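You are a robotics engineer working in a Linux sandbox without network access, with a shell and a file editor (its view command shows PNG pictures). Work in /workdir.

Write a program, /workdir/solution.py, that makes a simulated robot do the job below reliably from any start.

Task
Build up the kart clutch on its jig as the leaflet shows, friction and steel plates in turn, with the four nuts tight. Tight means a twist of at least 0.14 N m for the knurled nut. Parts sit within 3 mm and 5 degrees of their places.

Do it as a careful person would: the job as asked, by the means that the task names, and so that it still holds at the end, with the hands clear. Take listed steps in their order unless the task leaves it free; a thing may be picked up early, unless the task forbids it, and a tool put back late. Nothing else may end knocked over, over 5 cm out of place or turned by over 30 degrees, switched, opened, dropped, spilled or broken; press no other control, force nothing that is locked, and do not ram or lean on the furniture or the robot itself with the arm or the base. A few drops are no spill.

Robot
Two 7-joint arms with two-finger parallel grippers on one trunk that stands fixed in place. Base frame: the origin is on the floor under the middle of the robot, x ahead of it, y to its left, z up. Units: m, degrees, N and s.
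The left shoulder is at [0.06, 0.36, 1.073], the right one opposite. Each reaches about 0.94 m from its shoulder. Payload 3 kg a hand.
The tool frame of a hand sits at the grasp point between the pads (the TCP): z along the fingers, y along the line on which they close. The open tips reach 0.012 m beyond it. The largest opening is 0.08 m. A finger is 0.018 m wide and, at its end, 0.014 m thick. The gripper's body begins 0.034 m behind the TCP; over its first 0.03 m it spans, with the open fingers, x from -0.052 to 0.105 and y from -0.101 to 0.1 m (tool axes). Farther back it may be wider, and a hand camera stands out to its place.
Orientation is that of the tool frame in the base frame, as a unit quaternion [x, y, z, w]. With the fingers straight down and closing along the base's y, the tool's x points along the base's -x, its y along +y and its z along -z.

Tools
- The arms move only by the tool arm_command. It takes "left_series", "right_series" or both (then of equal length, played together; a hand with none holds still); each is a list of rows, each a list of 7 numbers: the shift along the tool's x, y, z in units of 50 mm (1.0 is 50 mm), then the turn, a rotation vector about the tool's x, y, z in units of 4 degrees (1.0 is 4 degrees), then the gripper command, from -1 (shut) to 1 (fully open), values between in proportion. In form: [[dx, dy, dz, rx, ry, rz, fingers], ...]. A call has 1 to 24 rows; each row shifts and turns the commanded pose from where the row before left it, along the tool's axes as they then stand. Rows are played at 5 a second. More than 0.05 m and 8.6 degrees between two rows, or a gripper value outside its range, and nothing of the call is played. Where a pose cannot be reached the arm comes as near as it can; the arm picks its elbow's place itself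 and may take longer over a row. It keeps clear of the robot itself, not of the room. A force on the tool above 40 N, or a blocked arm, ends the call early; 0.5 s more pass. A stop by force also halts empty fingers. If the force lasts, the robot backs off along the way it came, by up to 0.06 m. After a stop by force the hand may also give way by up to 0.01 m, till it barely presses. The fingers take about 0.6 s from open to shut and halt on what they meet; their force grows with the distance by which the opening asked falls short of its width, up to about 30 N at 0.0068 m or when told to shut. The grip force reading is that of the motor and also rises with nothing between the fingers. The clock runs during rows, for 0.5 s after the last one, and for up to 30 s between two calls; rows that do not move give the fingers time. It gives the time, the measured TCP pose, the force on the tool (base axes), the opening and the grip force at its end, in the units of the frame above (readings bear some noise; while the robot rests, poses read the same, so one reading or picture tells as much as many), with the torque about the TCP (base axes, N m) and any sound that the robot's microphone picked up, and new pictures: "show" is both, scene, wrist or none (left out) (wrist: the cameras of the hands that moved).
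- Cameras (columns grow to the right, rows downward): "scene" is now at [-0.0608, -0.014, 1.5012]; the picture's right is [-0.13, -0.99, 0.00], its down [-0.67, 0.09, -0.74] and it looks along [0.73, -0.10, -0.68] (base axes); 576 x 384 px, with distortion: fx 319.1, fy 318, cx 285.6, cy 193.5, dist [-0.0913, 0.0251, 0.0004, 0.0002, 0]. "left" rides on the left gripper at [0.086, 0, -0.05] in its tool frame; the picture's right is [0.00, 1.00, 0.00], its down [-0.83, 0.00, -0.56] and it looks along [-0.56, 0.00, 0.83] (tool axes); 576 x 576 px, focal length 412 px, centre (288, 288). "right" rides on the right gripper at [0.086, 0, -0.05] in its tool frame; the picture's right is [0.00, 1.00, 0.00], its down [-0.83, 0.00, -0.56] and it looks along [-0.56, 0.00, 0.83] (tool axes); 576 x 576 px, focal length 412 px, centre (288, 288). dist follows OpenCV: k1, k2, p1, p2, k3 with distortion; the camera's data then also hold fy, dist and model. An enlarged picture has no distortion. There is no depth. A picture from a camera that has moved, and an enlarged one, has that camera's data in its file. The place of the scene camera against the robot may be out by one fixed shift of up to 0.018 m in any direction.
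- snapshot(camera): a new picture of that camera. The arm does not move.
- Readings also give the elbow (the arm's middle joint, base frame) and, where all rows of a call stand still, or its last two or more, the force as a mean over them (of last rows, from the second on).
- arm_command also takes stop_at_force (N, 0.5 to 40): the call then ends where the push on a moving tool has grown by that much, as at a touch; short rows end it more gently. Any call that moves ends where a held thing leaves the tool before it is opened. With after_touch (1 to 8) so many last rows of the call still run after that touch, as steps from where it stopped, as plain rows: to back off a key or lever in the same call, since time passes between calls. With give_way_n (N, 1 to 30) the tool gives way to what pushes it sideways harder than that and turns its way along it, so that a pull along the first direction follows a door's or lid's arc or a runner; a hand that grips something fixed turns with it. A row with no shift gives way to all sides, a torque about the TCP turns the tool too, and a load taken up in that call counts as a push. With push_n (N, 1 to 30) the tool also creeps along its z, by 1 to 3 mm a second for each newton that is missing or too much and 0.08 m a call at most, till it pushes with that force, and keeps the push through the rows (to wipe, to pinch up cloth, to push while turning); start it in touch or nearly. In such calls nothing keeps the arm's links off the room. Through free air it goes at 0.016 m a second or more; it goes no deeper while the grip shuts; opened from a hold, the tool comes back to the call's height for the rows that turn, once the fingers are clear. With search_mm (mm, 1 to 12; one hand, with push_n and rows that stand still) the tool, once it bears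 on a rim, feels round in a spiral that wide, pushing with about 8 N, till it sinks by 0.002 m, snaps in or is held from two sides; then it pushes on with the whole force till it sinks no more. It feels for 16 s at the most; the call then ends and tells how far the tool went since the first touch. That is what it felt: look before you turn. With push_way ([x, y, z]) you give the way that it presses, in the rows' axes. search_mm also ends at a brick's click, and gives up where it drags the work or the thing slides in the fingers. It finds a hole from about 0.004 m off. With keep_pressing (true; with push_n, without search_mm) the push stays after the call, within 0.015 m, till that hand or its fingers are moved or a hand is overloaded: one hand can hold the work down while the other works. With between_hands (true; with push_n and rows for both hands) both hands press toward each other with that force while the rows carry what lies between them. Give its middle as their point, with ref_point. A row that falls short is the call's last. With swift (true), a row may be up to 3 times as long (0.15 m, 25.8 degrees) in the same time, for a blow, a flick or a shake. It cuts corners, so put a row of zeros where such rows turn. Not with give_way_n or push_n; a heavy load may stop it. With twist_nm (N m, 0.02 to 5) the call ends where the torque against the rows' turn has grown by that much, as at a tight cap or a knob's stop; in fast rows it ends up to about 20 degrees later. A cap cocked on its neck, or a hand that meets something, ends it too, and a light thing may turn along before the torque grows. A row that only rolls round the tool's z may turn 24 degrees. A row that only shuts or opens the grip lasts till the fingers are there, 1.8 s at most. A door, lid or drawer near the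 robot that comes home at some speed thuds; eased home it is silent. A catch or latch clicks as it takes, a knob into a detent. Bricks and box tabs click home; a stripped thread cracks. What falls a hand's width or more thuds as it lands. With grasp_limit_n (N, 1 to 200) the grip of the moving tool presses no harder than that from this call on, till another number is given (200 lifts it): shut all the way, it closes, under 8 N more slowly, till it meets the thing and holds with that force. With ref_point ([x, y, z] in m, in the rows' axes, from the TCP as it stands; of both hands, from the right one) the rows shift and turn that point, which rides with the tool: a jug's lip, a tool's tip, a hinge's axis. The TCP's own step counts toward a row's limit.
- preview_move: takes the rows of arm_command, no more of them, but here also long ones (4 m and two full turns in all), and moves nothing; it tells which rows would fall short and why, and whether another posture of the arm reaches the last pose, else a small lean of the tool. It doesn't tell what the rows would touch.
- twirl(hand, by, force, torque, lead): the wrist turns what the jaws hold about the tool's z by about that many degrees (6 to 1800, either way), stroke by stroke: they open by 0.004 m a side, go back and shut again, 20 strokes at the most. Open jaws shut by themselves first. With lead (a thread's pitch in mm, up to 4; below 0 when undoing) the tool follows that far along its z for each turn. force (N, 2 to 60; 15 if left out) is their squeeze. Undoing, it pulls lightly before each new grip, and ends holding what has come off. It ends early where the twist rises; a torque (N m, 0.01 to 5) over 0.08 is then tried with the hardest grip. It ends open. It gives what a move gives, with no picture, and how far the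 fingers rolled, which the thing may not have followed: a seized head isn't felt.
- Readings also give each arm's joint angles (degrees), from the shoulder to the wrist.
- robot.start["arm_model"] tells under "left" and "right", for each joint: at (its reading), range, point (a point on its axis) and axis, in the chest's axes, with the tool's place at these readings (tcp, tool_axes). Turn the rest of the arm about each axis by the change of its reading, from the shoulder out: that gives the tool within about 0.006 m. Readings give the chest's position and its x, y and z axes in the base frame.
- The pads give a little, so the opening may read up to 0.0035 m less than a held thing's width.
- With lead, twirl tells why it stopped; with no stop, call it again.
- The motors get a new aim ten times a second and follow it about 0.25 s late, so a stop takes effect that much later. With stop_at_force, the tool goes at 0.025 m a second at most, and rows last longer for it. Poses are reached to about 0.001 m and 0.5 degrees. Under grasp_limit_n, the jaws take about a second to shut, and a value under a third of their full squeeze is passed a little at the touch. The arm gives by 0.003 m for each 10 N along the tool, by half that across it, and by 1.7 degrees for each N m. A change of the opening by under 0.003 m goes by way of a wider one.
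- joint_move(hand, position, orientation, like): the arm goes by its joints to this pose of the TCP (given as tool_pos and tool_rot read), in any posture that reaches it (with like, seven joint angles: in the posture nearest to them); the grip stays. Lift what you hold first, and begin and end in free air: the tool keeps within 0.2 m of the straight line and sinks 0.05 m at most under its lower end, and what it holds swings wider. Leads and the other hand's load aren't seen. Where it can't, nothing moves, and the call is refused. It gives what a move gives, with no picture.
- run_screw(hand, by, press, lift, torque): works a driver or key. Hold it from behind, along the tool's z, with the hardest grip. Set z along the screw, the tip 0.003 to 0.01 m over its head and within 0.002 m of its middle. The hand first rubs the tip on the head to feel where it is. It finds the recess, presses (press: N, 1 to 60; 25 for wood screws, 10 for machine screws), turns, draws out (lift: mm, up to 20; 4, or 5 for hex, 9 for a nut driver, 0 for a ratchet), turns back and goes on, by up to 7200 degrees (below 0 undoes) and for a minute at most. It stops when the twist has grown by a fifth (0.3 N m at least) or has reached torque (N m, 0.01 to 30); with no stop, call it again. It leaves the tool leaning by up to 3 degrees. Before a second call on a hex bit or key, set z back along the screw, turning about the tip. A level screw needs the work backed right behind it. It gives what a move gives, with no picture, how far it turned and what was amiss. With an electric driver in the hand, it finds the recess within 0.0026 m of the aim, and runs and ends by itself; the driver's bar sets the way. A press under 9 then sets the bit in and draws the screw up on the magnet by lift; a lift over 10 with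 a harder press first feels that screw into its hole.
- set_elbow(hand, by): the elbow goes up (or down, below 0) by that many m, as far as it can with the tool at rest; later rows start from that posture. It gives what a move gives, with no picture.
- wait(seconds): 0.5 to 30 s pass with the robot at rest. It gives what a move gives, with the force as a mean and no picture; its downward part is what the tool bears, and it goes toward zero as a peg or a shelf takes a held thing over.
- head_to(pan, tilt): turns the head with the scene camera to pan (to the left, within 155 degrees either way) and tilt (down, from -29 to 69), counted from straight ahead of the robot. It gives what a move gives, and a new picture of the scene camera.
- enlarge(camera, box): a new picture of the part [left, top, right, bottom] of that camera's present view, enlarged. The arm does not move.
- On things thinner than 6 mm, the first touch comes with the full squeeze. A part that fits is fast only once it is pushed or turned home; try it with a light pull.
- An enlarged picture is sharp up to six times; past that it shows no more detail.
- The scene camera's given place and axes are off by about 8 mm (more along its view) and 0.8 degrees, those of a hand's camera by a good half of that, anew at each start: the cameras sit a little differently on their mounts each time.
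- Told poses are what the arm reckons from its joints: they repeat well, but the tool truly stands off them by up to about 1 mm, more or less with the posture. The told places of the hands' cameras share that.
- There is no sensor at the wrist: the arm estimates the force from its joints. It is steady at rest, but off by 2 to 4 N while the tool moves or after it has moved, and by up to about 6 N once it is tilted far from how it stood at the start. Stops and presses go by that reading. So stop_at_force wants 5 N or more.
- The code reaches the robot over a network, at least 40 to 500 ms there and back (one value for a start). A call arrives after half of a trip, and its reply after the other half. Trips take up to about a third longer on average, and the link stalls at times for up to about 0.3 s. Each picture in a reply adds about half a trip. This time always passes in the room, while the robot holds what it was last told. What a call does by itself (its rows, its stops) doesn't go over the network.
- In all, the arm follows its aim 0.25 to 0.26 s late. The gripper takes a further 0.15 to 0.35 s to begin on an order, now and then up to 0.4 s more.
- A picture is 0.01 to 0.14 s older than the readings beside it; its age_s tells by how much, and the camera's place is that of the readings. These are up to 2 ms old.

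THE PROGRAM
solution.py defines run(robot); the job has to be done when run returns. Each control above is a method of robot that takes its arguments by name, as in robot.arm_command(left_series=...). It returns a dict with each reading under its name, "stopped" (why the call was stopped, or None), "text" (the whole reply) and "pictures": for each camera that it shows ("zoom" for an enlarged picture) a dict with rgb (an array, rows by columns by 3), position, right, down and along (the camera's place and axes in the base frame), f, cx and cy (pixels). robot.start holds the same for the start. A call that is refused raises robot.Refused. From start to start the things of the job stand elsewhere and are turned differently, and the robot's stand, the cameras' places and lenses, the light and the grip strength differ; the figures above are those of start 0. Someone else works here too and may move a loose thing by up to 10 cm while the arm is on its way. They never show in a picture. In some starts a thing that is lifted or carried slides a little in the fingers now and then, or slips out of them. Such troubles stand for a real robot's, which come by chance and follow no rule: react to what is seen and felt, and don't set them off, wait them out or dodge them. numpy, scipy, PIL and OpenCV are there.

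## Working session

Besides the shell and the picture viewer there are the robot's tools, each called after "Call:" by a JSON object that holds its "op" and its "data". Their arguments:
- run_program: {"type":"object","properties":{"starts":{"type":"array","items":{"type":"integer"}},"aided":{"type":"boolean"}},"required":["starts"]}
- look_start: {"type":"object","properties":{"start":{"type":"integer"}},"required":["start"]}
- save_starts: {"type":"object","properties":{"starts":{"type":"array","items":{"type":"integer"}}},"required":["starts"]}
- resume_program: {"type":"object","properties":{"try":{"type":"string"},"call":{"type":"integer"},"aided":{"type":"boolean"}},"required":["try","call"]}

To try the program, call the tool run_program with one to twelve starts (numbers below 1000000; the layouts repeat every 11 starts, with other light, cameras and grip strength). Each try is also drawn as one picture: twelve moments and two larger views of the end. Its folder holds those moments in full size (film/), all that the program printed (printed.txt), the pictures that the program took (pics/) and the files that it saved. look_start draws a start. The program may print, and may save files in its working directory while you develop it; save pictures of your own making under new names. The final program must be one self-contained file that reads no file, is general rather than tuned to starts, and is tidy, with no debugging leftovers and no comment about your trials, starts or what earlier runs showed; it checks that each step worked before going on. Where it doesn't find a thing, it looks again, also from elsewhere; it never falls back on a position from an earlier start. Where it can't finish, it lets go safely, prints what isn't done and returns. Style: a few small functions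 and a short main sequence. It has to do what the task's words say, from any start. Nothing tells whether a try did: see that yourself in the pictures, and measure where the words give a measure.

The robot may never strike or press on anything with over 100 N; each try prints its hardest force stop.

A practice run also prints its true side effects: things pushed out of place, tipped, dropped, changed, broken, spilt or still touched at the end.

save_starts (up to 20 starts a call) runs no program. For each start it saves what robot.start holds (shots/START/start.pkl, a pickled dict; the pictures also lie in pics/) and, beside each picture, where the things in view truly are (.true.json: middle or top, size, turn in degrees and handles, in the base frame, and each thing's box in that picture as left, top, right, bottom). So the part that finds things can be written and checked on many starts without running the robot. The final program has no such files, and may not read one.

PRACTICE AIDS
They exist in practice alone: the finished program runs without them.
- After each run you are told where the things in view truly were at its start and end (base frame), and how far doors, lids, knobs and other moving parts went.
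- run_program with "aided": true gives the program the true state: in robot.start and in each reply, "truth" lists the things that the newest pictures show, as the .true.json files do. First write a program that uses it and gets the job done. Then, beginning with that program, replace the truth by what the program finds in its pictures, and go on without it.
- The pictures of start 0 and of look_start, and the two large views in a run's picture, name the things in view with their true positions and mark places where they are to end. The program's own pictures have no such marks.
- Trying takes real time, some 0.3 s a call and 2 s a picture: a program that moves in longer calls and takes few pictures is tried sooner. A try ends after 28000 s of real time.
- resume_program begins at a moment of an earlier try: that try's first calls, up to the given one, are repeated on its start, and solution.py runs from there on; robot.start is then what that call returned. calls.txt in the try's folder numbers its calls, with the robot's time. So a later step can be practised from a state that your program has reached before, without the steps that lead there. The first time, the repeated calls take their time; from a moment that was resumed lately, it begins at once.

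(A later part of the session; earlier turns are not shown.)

Call:
{"op": "run_program", "data": {"starts": [47,48,49,50,51,52,53,54,55,56], "aided": true}}

```text
start 47: the program ran to its end; ended at 1452 s after 815 calls; force stops 1, the hardest at 40 N; side effects: none; picture: runs/032_start47/film.png
truly, at the start (base frame, m): bronze sleeve middle [0.862, -0.079, 0.749], turned -98.0 degrees; clutch basket middle [0.856, -0.327, 0.763], turned -121.0 degrees; thrust washer middle [0.723, -0.244, 0.75], turned -79.0 degrees; clutch hub middle [0.86, -0.58, 0.77], turned -75.0 degrees; friction plate middle [0.679, 0.044, 0.754], turned -81.0 degrees; steel plate middle [0.647, -0.386, 0.753], turned -87.0 degrees; friction plate middle [0.653, 0.202, 0.754], turned -81.0 degrees; steel plate middle [0.655, -0.545, 0.753], turned -87.0 degrees; friction plate middle [0.82, 0.239, 0.754], turned -82.0 degrees; pusher middle [0.718, -0.107, 0.758], turned -86.0 degrees; release bearing middle [0.788, -0.074, 0.744], turned -59.0 degrees; pressure plate middle [0.843, 0.08, 0.76], turned -82.0 degrees; clutch spring middle [0.717, -0.173, 0.754], turned -101.0 degrees; clutch spring middle [0.665, -0.127, 0.754], turned -75.0 degrees; clutch spring middle [0.655, -0.216, 0.754], turned -81.0 degrees; clutch spring middle [0.678, -0.168, 0.754], turned -109.0 degrees
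truly, at the end (base frame, m): bronze sleeve middle [0.835, -0.17, 0.771], turned -158.0 degrees; clutch basket middle [0.835, -0.17, 0.785], turned -91.0 degrees; clutch hub middle [0.835, -0.17, 0.813], turned 0.0 degrees; friction plate middle [0.835, -0.169, 0.789], turned -91.0 degrees; steel plate middle [0.834, -0.17, 0.791], turned -91.0 degrees; friction plate middle [0.836, -0.17, 0.794], turned -91.0 degrees; steel plate middle [0.835, -0.17, 0.797], turned -90.0 degrees; friction plate middle [0.836, -0.169, 0.8], turned -91.0 degrees; pusher middle [0.835, -0.17, 0.803], turned -104.0 degrees; release bearing middle [0.835, -0.17, 0.809], turned -104.0 degrees; pressure plate middle [0.834, -0.17, 0.809], turned -90.0 degrees; clutch spring middle [0.815, -0.19, 0.82], turned 121.0 degrees; clutch spring middle [0.815, -0.151, 0.82], turned -60.0 degrees; clutch spring middle [0.855, -0.151, 0.82], turned -51.0 degrees; clutch spring middle [0.854, -0.19, 0.82], turned -80.0 degrees; knurled nut middle [0.816, -0.151, 0.845], turned -62.0 degrees
Looking again, as it was dropped for a test.
Looking again, as it was dropped for a test.
Looking again, as the clutch hub does not show in its seat.
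Looking again, as it was dropped for a test.
Looking again, as it was dropped for a test.
Looking again, as the left arm was stopped in row 5 (left hand): the held thing left the tool; the commanded pose is now the measured one.
Looking again, as it was dropped for a test.
Looking again, as it was dropped for a test.
Looking again, as it was dropped for a test.
Looking again, as it was dropped for a test.
The clutch is built up and its four nuts are tight.

start 48: the program ran to its end; ended at 1206 s after 517 calls; force stops 0; side effects: none; picture: runs/032_start48/film.png
truly, at the start (base frame, m): bronze sleeve middle [0.727, -0.073, 0.749], turned -102.0 degrees; clutch basket middle [0.847, -0.317, 0.763], turned -107.0 degrees; thrust washer middle [0.72, -0.24, 0.75], turned -90.0 degrees; clutch hub middle [0.832, -0.515, 0.77], turned -59.0 degrees; friction plate middle [0.722, 0.057, 0.754], turned -81.0 degrees; steel plate middle [0.664, -0.374, 0.753], turned -87.0 degrees; friction plate middle [0.697, 0.215, 0.754], turned -81.0 degrees; steel plate middle [0.671, -0.534, 0.753], turned -87.0 degrees; friction plate middle [0.881, 0.205, 0.754], turned -91.0 degrees; pusher middle [0.735, -0.133, 0.758], turned -86.0 degrees; release bearing middle [0.713, -0.185, 0.744], turned -92.0 degrees; pressure plate middle [0.879, 0.045, 0.76], turned -91.0 degrees; clutch spring middle [0.677, -0.08, 0.754], turned -81.0 degrees; clutch spring middle [0.671, -0.152, 0.754], turned -67.0 degrees; clutch spring middle [0.651, -0.19, 0.754], turned -80.0 degrees; clutch spring middle [0.658, -0.253, 0.754], turned -82.0 degrees
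truly, at the end (base frame, m): clutch basket middle [0.834, -0.17, 0.785], turned -90.0 degrees; clutch hub middle [0.835, -0.171, 0.813], turned 0.0 degrees; friction plate middle [0.835, -0.17, 0.789], turned -90.0 degrees; friction plate middle [0.835, -0.17, 0.794], turned -90.0 degrees; friction plate middle [0.834, -0.17, 0.8], turned -90.0 degrees; pusher middle [0.756, -0.147, 0.75], turned -64.0 degrees; release bearing middle [0.614, -0.23, 0.744], turned -152.0 degrees; pressure plate middle [0.879, 0.045, 0.76], turned -91.0 degrees; clutch spring middle [0.677, -0.08, 0.754], turned -81.0 degrees; clutch spring middle [0.671, -0.152, 0.754], turned -67.0 degrees; clutch spring middle [0.651, -0.19, 0.754], turned -80.0 degrees; clutch spring middle [0.658, -0.253, 0.754], turned -82.0 degrees; knurled nut middle [0.59, -0.048, 0.745], turned -98.0 degrees; knurled nut middle [0.611, -0.125, 0.745], turned -79.0 degrees; knurled nut middle [0.597, -0.179, 0.745], turned -91.0 degrees; knurled nut middle [0.601, -0.276, 0.745], turned -73.0 degrees
Looking again, as it was dropped for a test.
Looking again, as it was dropped for a test.
Looking again, as it was dropped for a test.
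Looking again, as it was dropped for a test.
Looking again, as the pusher is out of reach.
Looking again, as the pusher is out of reach.
Looking again, as the pusher is out of reach.
Stopped, as the pusher could not be built in. Not done: pusher, release bearing, pressure plate, clutch spring, clutch spring, clutch spring, clutch spring, knurled nut, knurled nut, knurled nut, knurled nut

start 49: the program ran to its end; ended at 539 s after 212 calls; force stops 0; side effects: none; picture: runs/032_start49/film.png
truly, at the start (base frame, m): bronze sleeve middle [0.708, -0.049, 0.749], turned -74.0 degrees; clutch basket middle [0.856, -0.36, 0.763], turned -64.0 degrees; thrust washer middle [0.727, -0.249, 0.75], turned -98.0 degrees; clutch hub middle [0.817, -0.551, 0.77], turned -112.0 degrees; friction plate middle [0.677, 0.073, 0.754], turned -92.0 degrees; steel plate middle [0.639, -0.39, 0.753], turned -90.0 degrees; friction plate middle [0.683, 0.233, 0.754], turned -92.0 degrees; steel plate middle [0.639, -0.55, 0.753], turned -90.0 degrees; friction plate middle [0.833, 0.134, 0.754], turned -80.0 degrees; pusher middle [0.716, -0.12, 0.758], turned -76.0 degrees; release bearing middle [0.739, -0.185, 0.744], turned -94.0 degrees; pressure plate middle [0.862, -0.023, 0.76], turned -80.0 degrees; clutch spring middle [0.652, -0.032, 0.754], turned -96.0 degrees; clutch spring middle [0.662, -0.12, 0.754], turned -91.0 degrees; clutch spring middle [0.752, -0.074, 0.754], turned -88.0 degrees; clutch spring middle [0.725, -0.372, 0.754], turned -116.0 degrees
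truly, at the end (base frame, m): clutch basket middle [0.835, -0.171, 0.785], turned 1.0 degrees; thrust washer middle [0.801, -0.195, 0.796], turned -64.0 degrees; clutch hub middle [0.817, -0.551, 0.77], turned -112.0 degrees; friction plate middle [0.677, 0.073, 0.754], turned -92.0 degrees; steel plate middle [0.639, -0.39, 0.753], turned -90.0 degrees; friction plate middle [0.683, 0.233, 0.754], turned -92.0 degrees; steel plate middle [0.639, -0.55, 0.753], turned -90.0 degrees; friction plate middle [0.833, 0.134, 0.754], turned -80.0 degrees; pusher middle [0.716, -0.12, 0.758], turned -76.0 degrees; release bearing middle [0.636, -0.195, 0.744], turned -95.0 degrees; pressure plate middle [0.862, -0.023, 0.76], turned -80.0 degrees; clutch spring middle [0.652, -0.032, 0.754], turned -96.0 degrees; clutch spring middle [0.662, -0.12, 0.754], turned -91.0 degrees; clutch spring middle [0.752, -0.074, 0.754], turned -88.0 degrees; clutch spring middle [0.725, -0.372, 0.754], turned -116.0 degrees; knurled nut middle [0.596, -0.024, 0.745], turned -104.0 degrees
Looking again, as the clutch basket is not where it was.
Looking again, as it was dropped for a test.
Stopped, as no thrust washer was found. Not done: thrust washer, clutch hub, friction plate, steel plate, friction plate, steel plate, friction plate, pusher, release bearing, pressure plate, clutch spring, clutch spring, clutch spring, clutch spring, knurled nut, knurled nut, knurled nut, knurled nut

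start 50: the program ran to its end; ended at 1366 s after 688 calls; force stops 0; side effects: none; picture: runs/032_start50/film.png
truly, at the start (base frame, m): bronze sleeve middle [0.749, -0.043, 0.749], turned -124.0 degrees; clutch basket middle [0.863, -0.356, 0.763], turned -72.0 degrees; thrust washer middle [0.735, -0.31, 0.75], turned -95.0 degrees; clutch hub middle [0.839, -0.536, 0.77], turned -98.0 degrees; friction plate middle [0.644, 0.044, 0.754], turned -94.0 degrees; steel plate middle [0.637, -0.358, 0.753], turned -89.0 degrees; friction plate middle [0.655, 0.204, 0.754], turned -94.0 degrees; steel plate middle [0.64, -0.518, 0.753], turned -89.0 degrees; friction plate middle [0.843, 0.176, 0.754], turned -90.0 degrees; pusher middle [0.725, -0.129, 0.758], turned -87.0 degrees; release bearing middle [0.728, -0.238, 0.744], turned -103.0 degrees; pressure plate middle [0.842, 0.016, 0.76], turned -90.0 degrees; clutch spring middle [0.681, -0.088, 0.754], turned -85.0 degrees; clutch spring middle [0.68, -0.133, 0.754], turned -58.0 degrees; clutch spring middle [0.781, -0.092, 0.754], turned -74.0 degrees; clutch spring middle [0.675, -0.247, 0.754], turned -113.0 degrees
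truly, at the end (base frame, m): bronze sleeve middle [0.835, -0.17, 0.771], turned -139.0 degrees; clutch basket middle [0.836, -0.171, 0.785], turned -45.0 degrees; clutch hub middle [0.835, -0.17, 0.813], turned 0.0 degrees; friction plate middle [0.835, -0.171, 0.789], turned -90.0 degrees; steel plate middle [0.834, -0.17, 0.791], turned -135.0 degrees; friction plate middle [0.835, -0.17, 0.794], turned -90.0 degrees; steel plate middle [0.835, -0.171, 0.797], turned -90.0 degrees; friction plate middle [0.835, -0.17, 0.8], turned -90.0 degrees; pusher middle [0.835, -0.17, 0.803], turned -103.0 degrees; release bearing middle [0.835, -0.17, 0.809], turned -119.0 degrees; pressure plate middle [0.835, -0.17, 0.809], turned -90.0 degrees; clutch spring middle [0.815, -0.152, 0.82], turned -145.0 degrees; clutch spring middle [0.853, -0.19, 0.82], turned -29.0 degrees; clutch spring middle [0.815, -0.191, 0.82], turned 18.0 degrees; clutch spring middle [0.855, -0.151, 0.82], turned -84.0 degrees; knurled nut middle [0.854, -0.151, 0.845], turned -106.0 degrees
Looking again, as it was dropped for a test.
Looking again, as it was dropped for a test.
Looking again, as it was dropped for a test.
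Looking again, as it was dropped for a test.
Looking again, as the clutch spring is not where it was.
Looking again, as it was dropped for a test.
Looking again, as it was dropped for a test.
Looking again, as it was dropped for a test.
Looking again, as the right arm was stopped in row 2 (right hand): the held thing left the tool; the commanded pose is now the measured one.
Looking again, as it was dropped for a test.
The clutch is built up and its four nuts are tight.

start 51: the program ran to its end; ended at 1865 s after 866 calls; force stops 1, the hardest at 40 N; side effects: none; picture: runs/032_start51/film.png
truly, at the start (base frame, m): bronze sleeve middle [0.747, -0.079, 0.749], turned -84.0 degrees; clutch basket middle [0.889, -0.363, 0.763], turned -103.0 degrees; thrust washer middle [0.72, -0.292, 0.75], turned -113.0 degrees; clutch hub middle [0.878, -0.526, 0.77], turned -112.0 degrees; friction plate middle [0.656, 0.051, 0.754], turned -95.0 degrees; steel plate middle [0.66, -0.415, 0.753], turned -67.0 degrees; friction plate middle [0.669, 0.211, 0.754], turned -95.0 degrees; steel plate middle [0.722, -0.563, 0.753], turned -67.0 degrees; friction plate middle [0.827, 0.142, 0.754], turned -84.0 degrees; pusher middle [0.724, -0.141, 0.758], turned -94.0 degrees; release bearing middle [0.747, -0.194, 0.744], turned -57.0 degrees; pressure plate middle [0.844, -0.017, 0.76], turned -84.0 degrees; clutch spring middle [0.679, -0.07, 0.754], turned -75.0 degrees; clutch spring middle [0.675, -0.13, 0.754], turned -70.0 degrees; clutch spring middle [0.663, -0.2, 0.754], turned -89.0 degrees; clutch spring middle [0.667, -0.271, 0.754], turned -109.0 degrees
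truly, at the end (base frame, m): clutch basket middle [0.835, -0.17, 0.785], turned -45.0 degrees; clutch hub middle [0.835, -0.171, 0.813], turned -90.0 degrees; friction plate middle [0.835, -0.17, 0.789], turned -90.0 degrees; friction plate middle [0.835, -0.17, 0.794], turned -90.0 degrees; steel plate middle [0.835, -0.171, 0.797], turned -134.0 degrees; friction plate middle [0.836, -0.17, 0.8], turned -90.0 degrees; pusher middle [0.835, -0.171, 0.803], turned -124.0 degrees; release bearing middle [0.835, -0.17, 0.809], turned -72.0 degrees; pressure plate middle [0.834, -0.17, 0.809], turned -90.0 degrees; clutch spring middle [0.854, -0.151, 0.82], turned -60.0 degrees; clutch spring middle [0.854, -0.19, 0.82], turned -40.0 degrees; clutch spring middle [0.816, -0.189, 0.82], turned -125.0 degrees; clutch spring middle [0.815, -0.151, 0.82], turned -95.0 degrees; knurled nut middle [0.854, -0.151, 0.845], turned -105.0 degrees; knurled nut middle [0.815, -0.19, 0.845], turned -107.0 degrees; knurled nut middle [0.854, -0.19, 0.845], turned -75.0 degrees
Looking again, as it was dropped for a test.
Looking again, as the bronze sleeve is not where it was.
Looking again, as it was dropped for a test.
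Looking again, as it was dropped for a test.
Looking again, as it was dropped for a test.
Looking again, as the fingers missed the steel plate.
Looking again, as the fingers met something beside the steel plate.
Looking again, as it was dropped for a test.
Looking again, as it was dropped for a test.
Looking again, as it was dropped for a test.
Looking again, as it was dropped for a test.
The clutch is built up and its four nuts are tight.

start 52: the program ran to its end; ended at 1655 s after 855 calls; force stops 0; side effects: none; picture: runs/032_start52/film.png
truly, at the start (base frame, m): bronze sleeve middle [0.722, -0.087, 0.749], turned -82.0 degrees; clutch basket middle [0.836, -0.336, 0.763], turned -108.0 degrees; thrust washer middle [0.718, -0.249, 0.75], turned -95.0 degrees; clutch hub middle [0.832, -0.507, 0.77], turned -64.0 degrees; friction plate middle [0.665, 0.014, 0.754], turned -87.0 degrees; steel plate middle [0.677, -0.424, 0.753], turned -90.0 degrees; friction plate middle [0.657, 0.174, 0.754], turned -87.0 degrees; steel plate middle [0.677, -0.584, 0.753], turned -90.0 degrees; friction plate middle [0.828, 0.167, 0.754], turned -92.0 degrees; pusher middle [0.735, -0.135, 0.758], turned -85.0 degrees; release bearing middle [0.709, -0.183, 0.744], turned -87.0 degrees; pressure plate middle [0.822, 0.007, 0.76], turned -92.0 degrees; clutch spring middle [0.672, -0.107, 0.754], turned -93.0 degrees; clutch spring middle [0.661, -0.149, 0.754], turned -90.0 degrees; clutch spring middle [0.671, -0.208, 0.754], turned -94.0 degrees; clutch spring middle [0.701, -0.308, 0.754], turned -104.0 degrees
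truly, at the end (base frame, m): bronze sleeve middle [0.835, -0.17, 0.771], turned -142.0 degrees; clutch basket middle [0.835, -0.17, 0.785], turned -91.0 degrees; clutch hub middle [0.835, -0.17, 0.813], turned 0.0 degrees; friction plate middle [0.834, -0.17, 0.789], turned -91.0 degrees; friction plate middle [0.835, -0.17, 0.794], turned -90.0 degrees; friction plate middle [0.836, -0.17, 0.8], turned -91.0 degrees; pressure plate middle [0.835, -0.17, 0.809], turned -90.0 degrees; clutch spring middle [0.736, -0.289, 0.749], turned -79.0 degrees; knurled nut middle [0.601, -0.096, 0.745], turned -75.0 degrees; knurled nut middle [0.618, -0.144, 0.745], turned -76.0 degrees; knurled nut middle [0.634, -0.186, 0.745], turned -98.0 degrees; knurled nut middle [0.596, -0.238, 0.745], turned -80.0 degrees; plate rest middle [0.677, -0.504, 0.746], turned -90.0 degrees; washer rest middle [0.718, -0.252, 0.744], turned -95.0 degrees
Looking again, as it was dropped for a test.
Looking again, as it was dropped for a test.
Looking again, as it was dropped for a test.
Looking again, as it was dropped for a test.
Looking again, as the clutch spring does not show in its seat.
Looking again, as it was dropped for a test.
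Looking again, as the fingers met something beside the clutch spring.
Looking again, as the fingers met something beside the clutch spring.
Looking again, as the fingers met something beside the clutch spring.
Looking again, as the fingers met something beside the clutch spring.
Stopped, as the clutch spring could not be built in. Not done: clutch spring, knurled nut, knurled nut, knurled nut, knurled nut

start 53: the program ran to its end; ended at 1266 s after 615 calls; force stops 0; side effects: none; picture: runs/032_start53/film.png
truly, at the start (base frame, m): bronze sleeve middle [0.755, -0.089, 0.749], turned -96.0 degrees; clutch basket middle [0.811, -0.394, 0.763], turned -86.0 degrees; thrust washer middle [0.724, -0.258, 0.75], turned -87.0 degrees; clutch hub middle [0.819, -0.534, 0.77], turned -91.0 degrees; friction plate middle [0.67, 0.019, 0.754], turned -88.0 degrees; steel plate middle [0.651, -0.384, 0.753], turned -93.0 degrees; friction plate middle [0.665, 0.179, 0.754], turned -88.0 degrees; steel plate middle [0.643, -0.544, 0.753], turned -93.0 degrees; friction plate middle [0.826, 0.167, 0.754], turned -78.0 degrees; pusher middle [0.725, -0.142, 0.758], turned -90.0 degrees; release bearing middle [0.751, -0.192, 0.744], turned -92.0 degrees; pressure plate middle [0.861, 0.011, 0.76], turned -78.0 degrees; clutch spring middle [0.653, -0.101, 0.754], turned -113.0 degrees; clutch spring middle [0.792, -0.267, 0.754], turned -100.0 degrees; clutch spring middle [0.671, -0.167, 0.754], turned -110.0 degrees; clutch spring middle [0.652, -0.27, 0.754], turned -82.0 degrees
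truly, at the end (base frame, m): bronze sleeve middle [0.835, -0.17, 0.771], turned -19.0 degrees; clutch basket middle [0.834, -0.171, 0.785], turned -90.0 degrees; clutch hub middle [0.835, -0.17, 0.813], turned 0.0 degrees; friction plate middle [0.834, -0.171, 0.789], turned -90.0 degrees; friction plate middle [0.835, -0.171, 0.794], turned -90.0 degrees; friction plate middle [0.834, -0.171, 0.8], turned -90.0 degrees; pusher middle [0.835, -0.17, 0.803], turned -57.0 degrees; release bearing middle [0.835, -0.17, 0.809], turned -104.0 degrees; pressure plate middle [0.835, -0.17, 0.809], turned -90.0 degrees; clutch spring middle [0.816, -0.19, 0.82], turned -98.0 degrees; clutch spring middle [0.855, -0.189, 0.82], turned -54.0 degrees; clutch spring middle [0.854, -0.15, 0.82], turned -80.0 degrees; clutch spring middle [0.816, -0.151, 0.82], turned -68.0 degrees; knurled nut middle [0.816, -0.189, 0.845], turned -120.0 degrees; knurled nut middle [0.854, -0.189, 0.845], turned -90.0 degrees; knurled nut middle [0.815, -0.15, 0.845], turned 0.0 degrees
Looking again, as the right arm was stopped in row 13 (right hand): the held thing left the tool; the commanded pose is now the measured one.
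Looking again, as the right arm was stopped in row 5 (right hand): the held thing left the tool; the commanded pose is now the measured one.
Looking again, as it was dropped for a test.
Looking again, as it was dropped for a test.
Looking again, as it was dropped for a test.
Looking again, as it was dropped for a test.
The clutch is built up and its four nuts are tight.

start 54: the program ran to its end; ended at 1022 s after 456 calls; force stops 0; side effects: none; picture: runs/032_start54/film.png
truly, at the start (base frame, m): bronze sleeve middle [0.754, -0.091, 0.749], turned -107.0 degrees; clutch basket middle [0.856, -0.385, 0.763], turned -89.0 degrees; thrust washer middle [0.72, -0.24, 0.75], turned -90.0 degrees; clutch hub middle [0.881, -0.56, 0.77], turned -92.0 degrees; friction plate middle [0.658, 0.023, 0.754], turned -91.0 degrees; steel plate middle [0.646, -0.351, 0.753], turned -79.0 degrees; friction plate middle [0.659, 0.183, 0.754], turned -91.0 degrees; steel plate middle [0.675, -0.508, 0.753], turned -79.0 degrees; friction plate middle [0.826, 0.158, 0.754], turned -92.0 degrees; pusher middle [0.721, -0.14, 0.758], turned -93.0 degrees; release bearing middle [0.725, -0.188, 0.744], turned -90.0 degrees; pressure plate middle [0.821, -0.002, 0.76], turned -92.0 degrees; clutch spring middle [0.697, -0.096, 0.754], turned -112.0 degrees; clutch spring middle [0.677, -0.155, 0.754], turned -103.0 degrees; clutch spring middle [0.782, -0.294, 0.754], turned -66.0 degrees; clutch spring middle [0.669, -0.235, 0.754], turned -80.0 degrees
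truly, at the end (base frame, m): clutch basket middle [0.835, -0.17, 0.785], turned -91.0 degrees; clutch hub middle [0.835, -0.17, 0.813], turned 90.0 degrees; friction plate middle [0.835, -0.17, 0.789], turned -91.0 degrees; friction plate middle [0.835, -0.17, 0.794], turned -91.0 degrees; friction plate middle [0.835, -0.17, 0.802], turned -91.0 degrees; pusher middle [0.835, -0.17, 0.803], turned -74.0 degrees; release bearing middle [0.696, -0.182, 0.744], turned -92.0 degrees; pressure plate middle [0.821, -0.002, 0.76], turned -92.0 degrees; clutch spring middle [0.697, -0.096, 0.754], turned -112.0 degrees; clutch spring middle [0.677, -0.155, 0.754], turned -103.0 degrees; clutch spring middle [0.782, -0.294, 0.754], turned -66.0 degrees; clutch spring middle [0.669, -0.235, 0.754], turned -80.0 degrees; knurled nut middle [0.613, -0.104, 0.745], turned -81.0 degrees; knurled nut middle [0.632, -0.146, 0.745], turned -82.0 degrees; knurled nut middle [0.588, -0.176, 0.745], turned -90.0 degrees; knurled nut middle [0.624, -0.225, 0.745], turned -66.0 degrees
Looking again, as the fingers met something beside the release bearing.
Looking again, as it was dropped for a test.
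Looking again, as it was dropped for a test.
Looking again, as the right arm was stopped in row 7 (right hand): the held thing left the tool; the commanded pose is now the measured one.
Looking again, as the right arm fell short.
Looking again, as it was dropped for a test.
Looking again, as the fingers met something beside the release bearing.
Looking again, as the fingers met something beside the release bearing.
Looking again, as the fingers met something beside the release bearing.
Looking again, as the fingers met something beside the release bearing.
Stopped, as the release bearing could not be built in. Not done: release bearing, pressure plate, clutch spring, clutch spring, clutch spring, clutch spring, knurled nut, knurled nut, knurled nut, knurled nut

start 55: the program ran to its end; ended at 1969 s after 996 calls; force stops 0; side effects: none; picture: runs/032_start55/film.png
truly, at the start (base frame, m): bronze sleeve middle [0.738, -0.082, 0.749], turned -93.0 degrees; clutch basket middle [0.856, -0.331, 0.763], turned -112.0 degrees; thrust washer middle [0.723, -0.243, 0.75], turned -93.0 degrees; clutch hub middle [0.95, -0.494, 0.77], turned -79.0 degrees; friction plate middle [0.659, 0.035, 0.754], turned -95.0 degrees; steel plate middle [0.688, -0.361, 0.753], turned -80.0 degrees; friction plate middle [0.672, 0.195, 0.754], turned -95.0 degrees; steel plate middle [0.715, -0.519, 0.753], turned -80.0 degrees; friction plate middle [0.83, 0.15, 0.754], turned -79.0 degrees; pusher middle [0.724, -0.129, 0.758], turned -91.0 degrees; release bearing middle [0.717, -0.178, 0.744], turned -101.0 degrees; pressure plate middle [0.862, -0.007, 0.76], turned -79.0 degrees; clutch spring middle [0.667, -0.059, 0.754], turned -96.0 degrees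; clutch spring middle [0.68, -0.131, 0.754], turned -96.0 degrees; clutch spring middle [0.655, -0.199, 0.754], turned -80.0 degrees; clutch spring middle [0.656, -0.252, 0.754], turned -100.0 degrees
truly, at the end (base frame, m): bronze sleeve middle [0.835, -0.17, 0.771], turned 27.0 degrees; clutch basket middle [0.835, -0.17, 0.785], turned -89.0 degrees; clutch hub middle [0.835, -0.171, 0.813], turned 91.0 degrees; friction plate middle [0.835, -0.17, 0.789], turned -179.0 degrees; friction plate middle [0.835, -0.17, 0.794], turned -89.0 degrees; friction plate middle [0.835, -0.169, 0.8], turned -89.0 degrees; pusher middle [0.834, -0.171, 0.803], turned -104.0 degrees; pressure plate middle [0.835, -0.17, 0.809], turned -179.0 degrees; clutch spring middle [0.854, -0.151, 0.82], turned -80.0 degrees; clutch spring middle [0.816, -0.151, 0.82], turned -140.0 degrees; clutch spring middle [0.618, -0.188, 0.759], turned -77.0 degrees; knurled nut middle [0.592, -0.105, 0.745], turned -85.0 degrees; knurled nut middle [0.638, -0.13, 0.745], turned -97.0 degrees; knurled nut middle [0.615, -0.189, 0.745], turned -95.0 degrees; knurled nut middle [0.599, -0.265, 0.745], turned -97.0 degrees; plate rest middle [0.701, -0.44, 0.746], turned -80.0 degrees
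Looking again, as it was dropped for a test.
Looking again, as it was dropped for a test.
Looking again, as it was dropped for a test.
Looking again, as it was dropped for a test.
Looking again, as it was dropped for a test.
Looking again, as it was dropped for a test.
Looking again, as it was dropped for a test.
Looking again, as the clutch spring is not where it was.
Looking again, as the fingers missed the clutch spring.
Looking again, as the fingers missed the clutch spring.
Looking again, as the fingers missed the clutch spring.
Looking again, as the fingers missed the clutch spring.
Stopped, as the clutch spring could not be built in. Not done: clutch spring, knurled nut, knurled nut, knurled nut, knurled nut

start 56: the program ran to its end; ended at 1576 s after 748 calls; force stops 0; side effects: none; picture: runs/032_start56/film.png
truly, at the start (base frame, m): bronze sleeve middle [0.756, -0.086, 0.749], turned -73.0 degrees; clutch basket middle [0.87, -0.35, 0.763], turned -84.0 degrees; thrust washer middle [0.732, -0.291, 0.75], turned -90.0 degrees; clutch hub middle [0.866, -0.579, 0.77], turned -93.0 degrees; friction plate middle [0.689, 0.057, 0.754], turned -77.0 degrees; steel plate middle [0.683, -0.403, 0.753], turned -82.0 degrees; friction plate middle [0.654, 0.213, 0.754], turned -77.0 degrees; steel plate middle [0.706, -0.562, 0.753], turned -82.0 degrees; friction plate middle [0.845, 0.188, 0.754], turned -88.0 degrees; pusher middle [0.723, -0.135, 0.758], turned -90.0 degrees; release bearing middle [0.743, -0.224, 0.744], turned -67.0 degrees; pressure plate middle [0.851, 0.028, 0.76], turned -88.0 degrees; clutch spring middle [0.724, -0.042, 0.754], turned -66.0 degrees; clutch spring middle [0.67, -0.117, 0.754],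 turned -107.0 degrees; clutch spring middle [0.71, -0.085, 0.754], turned -81.0 degrees; clutch spring middle [0.651, -0.158, 0.754], turned -99.0 degrees
truly, at the end (base frame, m): bronze sleeve middle [0.835, -0.17, 0.771], turned -145.0 degrees; clutch basket middle [0.834, -0.17, 0.785], turned -44.0 degrees; clutch hub middle [0.835, -0.17, 0.813], turned -90.0 degrees; friction plate middle [0.834, -0.17, 0.789], turned -89.0 degrees; friction plate middle [0.834, -0.17, 0.794], turned -89.0 degrees; friction plate middle [0.834, -0.169, 0.8], turned -90.0 degrees; release bearing middle [0.835, -0.171, 0.809], turned -139.0 degrees; pressure plate middle [0.834, -0.17, 0.809], turned -90.0 degrees; clutch spring middle [0.855, -0.189, 0.82], turned -51.0 degrees; clutch spring middle [0.815, -0.151, 0.82], turned -78.0 degrees; clutch spring middle [0.816, -0.19, 0.82], turned -125.0 degrees; clutch spring middle [0.854, -0.151, 0.82], turned -69.0 degrees; knurled nut middle [0.815, -0.151, 0.845], turned -62.0 degrees; knurled nut middle [0.854, -0.19, 0.845], turned -61.0 degrees; knurled nut middle [0.854, -0.151, 0.845], turned 135.0 degrees; knurled nut middle [0.815, -0.189, 0.845], turned -105.0 degrees
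Looking again, as the fingers missed the release bearing.
Looking again, as it was dropped for a test.
Looking again, as the right arm was stopped in row 1 (right hand): the held thing left the tool; the commanded pose is now the measured one.
Looking again, as it was dropped for a test.
Looking again, as the right arm was stopped in row 5 (right hand): the held thing left the tool; the commanded pose is now the measured one.
Looking again, as the fingers missed the pusher.
Looking again, as it was dropped for a test.
Looking again, as it was dropped for a test.
Looking again, as it was dropped for a test.
The clutch is built up and its four nuts are tight.
```

```bash
cd /workdir; for s in 48 49 52; do echo "=== $s"; tac runs/032_start$s/log.txt | awk '{print} /CK /{exit}' | tac | cut -c1-210 | sed 's/survey \([0-9]*\).*/survey \1/' | head -50; done
```

```text
=== 48
[468 1074s w1802] SETBACK the pusher is out of reach
[475 1112s w1824] seat pusher [ 834.47 -169.75  791.01] yaw 0.0 tilt 1.2 q 0.28 [-0.04 -0.46 -1.89] [0.12, 0.28] True T?
[479 1117s w1828] seat pusher [ 834.45 -169.2   790.62] yaw 0.0 tilt 0.2 q 0.20 [-0.06  0.08 -2.28] [0.11, 0.2] True T[756, -147, 732, 768] y-64.0 t51
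[490 1153s w1879] examined pusher [ 764.88 -224.75  758.1 ] none T[756, -147, 732, 768] y-64.0 t51 2 0
[494 1159s w1884] examined pusher [ 765.31 -111.4   758.1 ] none T[756, -147, 732, 768] y-64.0 t51 2 0
[498 1165s w1892] examined pusher [764.85 -97.74 758.1 ] none T[756, -147, 732, 768] y-64.0 t51 2 0
[502 1171s w1897] examined pusher [ 765.26 -238.71  758.1 ] none T? 2 0
[506 1177s w1903] examined pusher [877.14 -97.01 758.1 ] none T? 2 0
[510 1184s w1915] examined pusher [ 900.89 -203.94  763.18] yaw -5.1 tilt 66.7 q 0.25 [-24.92   8.74  15.04] T? 2 3
[514 1195s w1930] examined pusher [ 748.13 -144.18  743.76] yaw -1.0 tilt 51.3 q 0.56 [ 1.69 -0.45 -2.09] T[756, -147, 732, 768] y-64.0 t51 2 3
[514 1195s w1930] survey 20
=== 49
[131 274s w612] SETBACK it was dropped for a test
[137 283s w622] seat thrust washer [ 834.88 -170.03  778.72] yaw 0.1 tilt 0.7 q 0.29 [ 0.07  0.07 -0.38] [0.29, 0.33] False T[801, -195, 771, 821] y-64.0 t87
[139 286s w626] seat thrust washer [ 834.85 -169.96  782.12] yaw 0.1 tilt 0.3 q 0.34 [0.04 0.14 3.02] [0.26, 0.34] True T[801, -195, 771, 821] y-64.0 t87
[149 331s w791] examined thrust washer [ 775.69 -218.22  759.92] yaw -1.0 tilt 44.2 q 0.30 [-23.73  14.65   9.9 ] T[801, -195, 771, 821] y-64.0 t87 2 4
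[153 340s w806] examined thrust washer [ 872.23 -116.61  751.1 ] none T[801, -195, 771, 821] y-64.0 t87 2 0
[157 349s w824] examined thrust washer [ 834.81 -170.1   782.02] none T[801, -195, 771, 821] y-64.0 t87 2 0
[161 360s w838] examined thrust washer [ 918.68 -677.21  751.1 ] none T[801, -195, 771, 821] y-64.0 t87 2 0
[161 360s w838] survey 19
[171 408s w967] examined thrust washer [ 797.8  -233.55  751.1 ] none T[801, -195, 771, 821] y-64.0 t87 2 0
[175 418s w984] examined thrust washer [ 871.68 -116.86  751.1 ] none T[801, -195, 771, 821] y-64.0 t87 2 0
[179 427s w1002] examined thrust washer [ 792.47 -195.78  802.17] yaw -3.9 tilt 43.3 q 0.34 [-41.61 -24.95  21.24] T[801, -195, 771, 821] y-64.0 t87 2 1
[179 427s w1002] survey 19
[189 478s w1103] examined thrust washer [ 867.74 -103.23  751.1 ] none T[801, -195, 771, 821] y-64.0 t87 2 0
[193 488s w1123] examined thrust washer [ 738.82 -683.27  751.1 ] none T[801, -195, 771, 821] y-64.0 t87 2 0
[197 500s w1138] examined thrust washer [ 798.76 -202.33  788.69] yaw 1.6 tilt 55.8 q 0.35 [-37.28 -32.44   7.52] T[801, -195, 771, 821] y-64.0 t87 2 5
[201 510s w1152] examined thrust washer [ 734.23 -569.17  751.1 ] none T[801, -195, 771, 821] y-64.0 t87 2 0
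[205 521s w1166] examined thrust washer [ 780.33 -223.49  751.1 ] none T[801, -195, 771, 821] y-64.0 t87 2 0
[209 530s w1180] examined thrust washer [ 869.3  -228.74  751.1 ] none T[801, -195, 771, 821] y-64.0 t87 2 0
[209 530s w1180] survey 19
=== 52
[801 1551s w2267] SETBACK the fingers met something beside the clutch spring
[808 1567s w2279] seat clutch spring [ 814.22 -189.05  839.92] yaw 0.0 tilt 0.6 q 0.30 [-0.03 -0.13 35.12] [0.13, 0.3] False T[814, -151, 806, 834] y-93.0 t0
[810 1570s w2283] seat clutch spring [ 814.44 -189.11  838.21] yaw 0.0 tilt 0.9 q 0.30 [ 0.18 -0.19 33.41] [0.15, 0.3] False T[814, -151, 806, 834] y-93.0 t0
[820 1594s w2311] examined clutch spring [ 775.5  -228.08  723.19] yaw -0.0 tilt 0.0 q 0.30 [ 10.45  12.08 -15.21] T[736, -289, 737, 760] y-79.0 t90 2 1
[824 1600s w2318] examined clutch spring [761.05 -97.25 752.4 ] none T[854, -190, 806, 834] y-60.0 t0 2 0
[828 1607s w2324] examined clutch spring [ 722.03 -299.47  752.4 ] none T[736, -289, 737, 760] y-79.0 t90 2 0
[832 1613s w2331] examined clutch spring [ 730.27 -278.51  752.4 ] none T[736, -289, 737, 760] y-79.0 t90 2 0
[836 1619s w2337] examined clutch spring [ 763.68 -113.21  752.4 ] none T[854, -190, 806, 834] y-60.0 t0 2 0
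[840 1626s w2344] examined clutch spring [ 712.48 -281.87  752.4 ] none T[736, -289, 737, 760] y-79.0 t90 2 0
[844 1632s w2351] examined clutch spring [ 733.8  -297.93  752.4 ] none T[736, -289, 737, 760] y-79.0 t90 2 0
[848 1638s w2357] examined clutch spring [ 762.68 -227.02  752.4 ] none T[736, -289, 737, 760] y-79.0 t90 2 0
[852 1645s w2369] examined clutch spring [ 720.87 -291.55  747.71] yaw -3.7 tilt 92.3 q 0.57 [ 2.45 -2.64 -3.24] T[736, -289, 737, 760] y-79.0 t90 2 6
[852 1645s w2369] survey 20
```

```bash
cd /workdir; for s in 54 55; do echo "=== $s"; tac runs/032_start$s/log.txt | awk '{print} /CK /{exit}' | tac | cut -c1-210 | sed 's/survey \([0-9]*\).*/survey \1/' | head -50; done; grep -n "release bearing" runs/032_start54/log.txt | head -12 | cut -c1-200;  grep -c DROP runs/032_start*/log.txt
```

```text
=== 54
[435 971s w1625] SETBACK the fingers met something beside the release bearing
[441 981s w1634] seat release bearing [ 835.18 -171.14  829.26] yaw 0.1 tilt 0.6 q 0.33 [-0.   -0.62 24.46] [0.19, 0.33] True T[696, -182, 740, 748] y-92.0 t0
[443 985s w1639] seat release bearing [ 834.99 -170.26  829.  ] yaw 0.1 tilt 0.6 q 0.23 [-0.2   0.25 24.2 ] [0.11, 0.23] False T[696, -182, 740, 748] y-92.0 t0
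[453 1016s w1687] examined release bearing [ 695.29 -182.84  739.99] yaw 0.0 tilt 0.0 q 0.84 [-0.47  0.51  0.19] T[696, -182, 740, 748] y-92.0 t0 2 1
[453 1016s w1687] survey 20
=== 55
[938 1853s w2614] SETBACK the fingers missed the clutch spring
[945 1868s w2628] seat clutch spring [ 816.05 -189.48  838.46] yaw 1.0 tilt 0.2 q 0.28 [ 0.02 -0.1  31.76] [0.2, 0.28] False T[816, -151, 806, 834] y-140.0 t0
[947 1872s w2632] seat clutch spring [ 816.03 -189.49  812.  ] yaw 1.0 tilt 0.5 q 0.31 [-0.01 -0.11  5.3 ] [0.18, 0.31] False T[816, -151, 806, 834] y-140.0 t0
[957 1898s w2667] examined clutch spring [ 764.08 -237.7   754.3 ] none T[855, -190, 806, 834] y-69.0 t0 2 0
[961 1904s w2673] examined clutch spring [764.66 -99.38 754.3 ] none T[816, -151, 806, 834] y-140.0 t0 2 0
[965 1911s w2681] examined clutch spring [ 623.79 -185.18  754.3 ] none T[618, -188, 749, 770] y-77.0 t90 2 0
[969 1918s w2688] examined clutch spring [ 764.96 -113.03  754.3 ] none T[816, -151, 806, 834] y-140.0 t0 2 0
[973 1924s w2696] examined clutch spring [ 765.3  -224.34  754.3 ] none T[816, -151, 806, 834] y-140.0 t0 2 0
[977 1931s w2702] examined clutch spring [ 608.2  -189.92  754.3 ] none T[618, -188, 749, 770] y-77.0 t90 2 0
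[981 1938s w2709] examined clutch spring [ 777.76 -227.75  725.54] yaw 0.0 tilt 3.6 q 0.33 [ 23.52  17.8  -14.79] T[816, -151, 806, 834] y-140.0 t0 2 1
[985 1944s w2715] examined clutch spring [753.2  -91.54 754.3 ] none T[816, -151, 806, 834] y-140.0 t0 2 0
[989 1951s w2722] examined clutch spring [877.37 -99.1  754.3 ] none T[855, -190, 806, 834] y-69.0 t0 2 0
[993 1958s w2734] examined clutch spring [ 632.02 -184.01  748.6 ] yaw -4.8 tilt 67.0 q 0.57 [-0.71  0.41  1.77] T[618, -188, 749, 770] y-77.0 t90 2 3
[993 1958s w2734] survey 19
7:[58 132s w321] PICK release bearing right lean 0 merit 23.44 yaws 75 60 tilt 0.0  24.8
8:[60 138s w327] hover release bearing [ 724.71 -189.24  739.8 ] yaw 0.0 tilt 0.0 q 0.83 [-0.87  0.4  -0.  ] T[725, -188, 740, 748] y-90.0 t0
9:[62 143s w332] SETBACK the fingers met something beside the release bearing
10:[76 194s w448] examined release bearing [ 695.62 -182.35  739.46] yaw -0.0 tilt 0.0 q 0.83 [-0.39  1.1  -0.34] T[696, -182, 740, 748] y-92.0 t0 2 1
142:[360 792s w1371] PICK release bearing right lean 4 merit 14.56 yaws -15 0 tilt 0.0  24.8
143:[364 798s w1377] hover release bearing [ 695.33 -181.97  739.46] yaw -0.0 tilt 0.0 q 0.88 [-0.28  0.39  0.  ] T[696, -182, 740, 748] y-92.0 t0
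144:[366 802s w1380] SETBACK the fingers met something beside the release bearing
145:[372 812s w1390] seat release bearing [ 835.21 -170.47  829.1 ] yaw 0.1 tilt 0.8 q 0.34 [ 0.02  0.04 24.3 ] [0.18, 0.34] True T[696, -182, 740, 748] y-92.0 t0
146:[374 816s w1394] seat release bearing [ 834.93 -170.23  829.54] yaw 0.1 tilt 0.6 q 0.24 [-0.25  0.28 24.74] [0.12, 0.24] False T[696, -182, 740, 748] y-92.0 t0
147:[384 848s w1448] examined release bearing [ 695.64 -182.6   739.54] yaw -0.0 tilt 0.0 q 0.83 [-0.58  0.44 -0.26] T[696, -182, 740, 748] y-92.0 t0 2 1
149:[384 848s w1449] PICK release bearing right lean 4 merit 6.47 yaws -15 0 tilt 0.0  24.8
150:[387 856s w1456] hover release bearing [ 695.39 -181.97  739.54] yaw -0.0 tilt 0.0 q 0.88 [-0.25  0.63  0.  ] T[696, -182, 740, 748] y-92.0 t0
runs/032_start47/log.txt:8
runs/032_start48/log.txt:4
runs/032_start49/log.txt:1
runs/032_start50/log.txt:8
runs/032_start51/log.txt:8
runs/032_start52/log.txt:5
runs/032_start53/log.txt:4
runs/032_start54/log.txt:3
runs/032_start55/log.txt:7
runs/032_start56/log.txt:5
```

```bash
cd /workdir; f(){ awk '/CK /{n=NR} {a[NR]=$0} END{for(i=n;i<=NR;i++)print a[i]}' runs/032_start$1/log.txt; }; cat > dev/lastck.sh <<'E'
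awk '/\] CK /{n=NR} {a[NR]=$0} END{for(i=n;i<=NR;i++)print a[i]}' /workdir/runs/$1/log.txt | sed 's/survey \([0-9]*\).*/survey \1/' | grep -v "\] seat\|TEXT" | sed 's/  */ /g' | cut -c1-190
E
for s in 48 52; do echo "=== $s"; bash dev/lastck.sh 032_start$s | grep -v " none " ; done
```

```text
=== 48
[320 710s w1246] CK 9
[320 710s w1247] PICK pusher right lean 7 merit 19.55 yaws 15 0 tilt 0.0 8.5
[324 716s w1253] hover pusher [ 734.69 -131.86 748.48] yaw 0.0 tilt 0.0 q 0.57 [ 0.14 0.01 -0. ] T[735, -133, 748, 768] y-86.0 t0
[327 721s w1257] shut 8.4 22.3 [-0.12 -0.26 0.01] [-0.4 -0.3 1. ]
[329 724s w1260] DROP pusher 0.5 [ 751.1 -138.29 852.48]
[331 726s w1262] SETBACK it was dropped for a test
[373 809s w1378] examined pusher [ 747.99 -144.52 744.22] yaw -1.1 tilt 51.1 q 0.54 [ 1.5 -0.61 -1.6 ] T[756, -147, 732, 768] y-64.0 t51 2 3
[377 822s w1399] examined pusher [ 905.61 -112.91 730.57] yaw -6.8 tilt 109.9 q 0.00 [ 36.07 -7.69 -24.94] T? 2 5
[381 834s w1427] examined pusher [ 816.04 -225.22 815.11] yaw 0.5 tilt 80.5 q 0.39 [-17.29 -46.57 4.14] T[756, -147, 732, 768] y-64.0 t51 2 1
[381 834s w1427] survey 20
[381 834s w1469] SETBACK the pusher is out of reach
[422 947s w1607] examined pusher [ 748.42 -143.9 743.31] yaw -1.1 tilt 51.2 q 0.57 [ 1.96 0.28 -2.52] T[756, -147, 732, 768] y-64.0 t51 2 6
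[422 947s w1607] survey 20
[422 947s w1640] SETBACK the pusher is out of reach
[468 1074s w1773] examined pusher [ 748.4 -143.77 743.46] yaw 5.6 tilt 51.5 q 0.57 [ 1.49 0.82 -2.41] T[756, -147, 732, 768] y-64.0 t51 2 5
[468 1074s w1773] survey 20
[468 1074s w1802] SETBACK the pusher is out of reach
[510 1184s w1915] examined pusher [ 900.89 -203.94 763.18] yaw -5.1 tilt 66.7 q 0.25 [-24.92 8.74 15.04] T? 2 3
[514 1195s w1930] examined pusher [ 748.13 -144.18 743.76] yaw -1.0 tilt 51.3 q 0.56 [ 1.69 -0.45 -2.09] T[756, -147, 732, 768] y-64.0 t51 2 3
[514 1195s w1930] survey 20
=== 52
[634 1221s w1912] CK 15
[634 1221s w1912] PICK clutch spring right lean 47.29 merit 14.51 yaws -168 0 tilt 92.71 16.0
[637 1229s w1920] hover clutch spring [ 719.94 -290.93 747.47] yaw -3.0 tilt 92.7 q 0.57 [-1.04 0.44 -0. ] T[736, -289, 737, 760] y-79.0 t90
[639 1233s w1924] SETBACK the fingers met something beside the clutch spring
[658 1274s w1969] examined clutch spring [ 776.76 -227.03 723.07] yaw 0.0 tilt 4.0 q 0.30 [ 10.75 12.46 -15.37] T[736, -289, 737, 760] y-79.0 t90 2 1
[690 1323s w2023] examined clutch spring [ 721.06 -291.24 747.44] yaw -3.7 tilt 92.5 q 0.60 [ 3.32 -1.43 -3.55] T[736, -289, 737, 760] y-79.0 t90 2 5
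[690 1323s w2023] survey 20
[690 1323s w2023] PICK clutch spring right lean 47.55 merit 6.48 yaws -169 0 tilt 92.45 16.0
[693 1336s w2033] hover clutch spring [ 719.91 -290.24 747.44] yaw -3.7 tilt 92.5 q 0.58 [-1.15 1. -0. ] T[736, -289, 737, 760] y-79.0 t90
[695 1339s w2036] SETBACK the fingers met something beside the clutch spring
[714 1381s w2083] examined clutch spring [ 775.17 -228.03 723.56] yaw -0.0 tilt 0.0 q 0.31 [ 10.71 11.32 -14.84] T[736, -289, 737, 760] y-79.0 t90 2 1
[726 1400s w2102] examined clutch spring [ 773.28 -109.45 723.29] yaw 0.0 tilt 3.4 q 0.33 [ 13.31 -12.02 -15.14] T[854, -190, 806, 834] y-60.0 t0 2 1
[742 1426s w2142] examined clutch spring [ 720.96 -291.32 747.38] yaw -3.3 tilt 92.6 q 0.60 [ 2.94 -1.57 -3.64] T[736, -289, 737, 760] y-79.0 t90 2 7
[742 1426s w2142] survey 20
[742 1426s w2142] PICK clutch spring right lean 47.44 merit -1.44 yaws -168 0 tilt 92.56 16.0
[745 1439s w2151] hover clutch spring [ 719.81 -290.66 747.38] yaw -3.3 tilt 92.6 q 0.57 [-1.16 0.66 -0. ] T[736, -289, 737, 760] y-79.0 t90
[746 1441s w2152] line up [-0.72 -0.14 -0.18]
[749 1445s w2154] SETBACK the fingers met something beside the clutch spring
[768 1489s w2201] examined clutch spring [ 776.7 -227.31 723.08] yaw 0.0 tilt 3.2 q 0.30 [ 11.31 11.7 -15.34] T[736, -289, 737, 760] y-79.0 t90 2 1
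[776 1502s w2214] examined clutch spring [ 773.76 -109.19 722.32] yaw -0.0 tilt 3.7 q 0.34 [ 14.5 -12.27 -16.11] T[854, -190, 806, 834] y-60.0 t0 2 1
[796 1534s w2255] examined clutch spring [ 720.9 -291.64 747.88] yaw -3.3 tilt 92.5 q 0.60 [ 2.88 -1.84 -3.14] T[736, -289, 737, 760] y-79.0 t90 2 7
[796 1534s w2255] survey 20
[796 1534s w2255] PICK clutch spring right lean 47.46 merit -9.94 yaws -168 0 tilt 92.54 16.0
[799 1547s w2264] hover clutch spring [ 720.17 -290.73 747.88] yaw -3.3 tilt 92.5 q 0.59 [-0.73 0.91 -0. ] T[736, -289, 737, 760] y-79.0 t90
[801 1551s w2267] SETBACK the fingers met something beside the clutch spring
[820 1594s w2311] examined clutch spring [ 775.5 -228.08 723.19] yaw -0.0 tilt 0.0 q 0.30 [ 10.45 12.08 -15.21] T[736, -289, 737, 760] y-79.0 t90 2 1
[852 1645s w2369] examined clutch spring [ 720.87 -291.55 747.71] yaw -3.7 tilt 92.3 q 0.57 [ 2.45 -2.64 -3.24] T[736, -289, 737, 760] y-79.0 t90 2 6
[852 1645s w2369] survey 20
```

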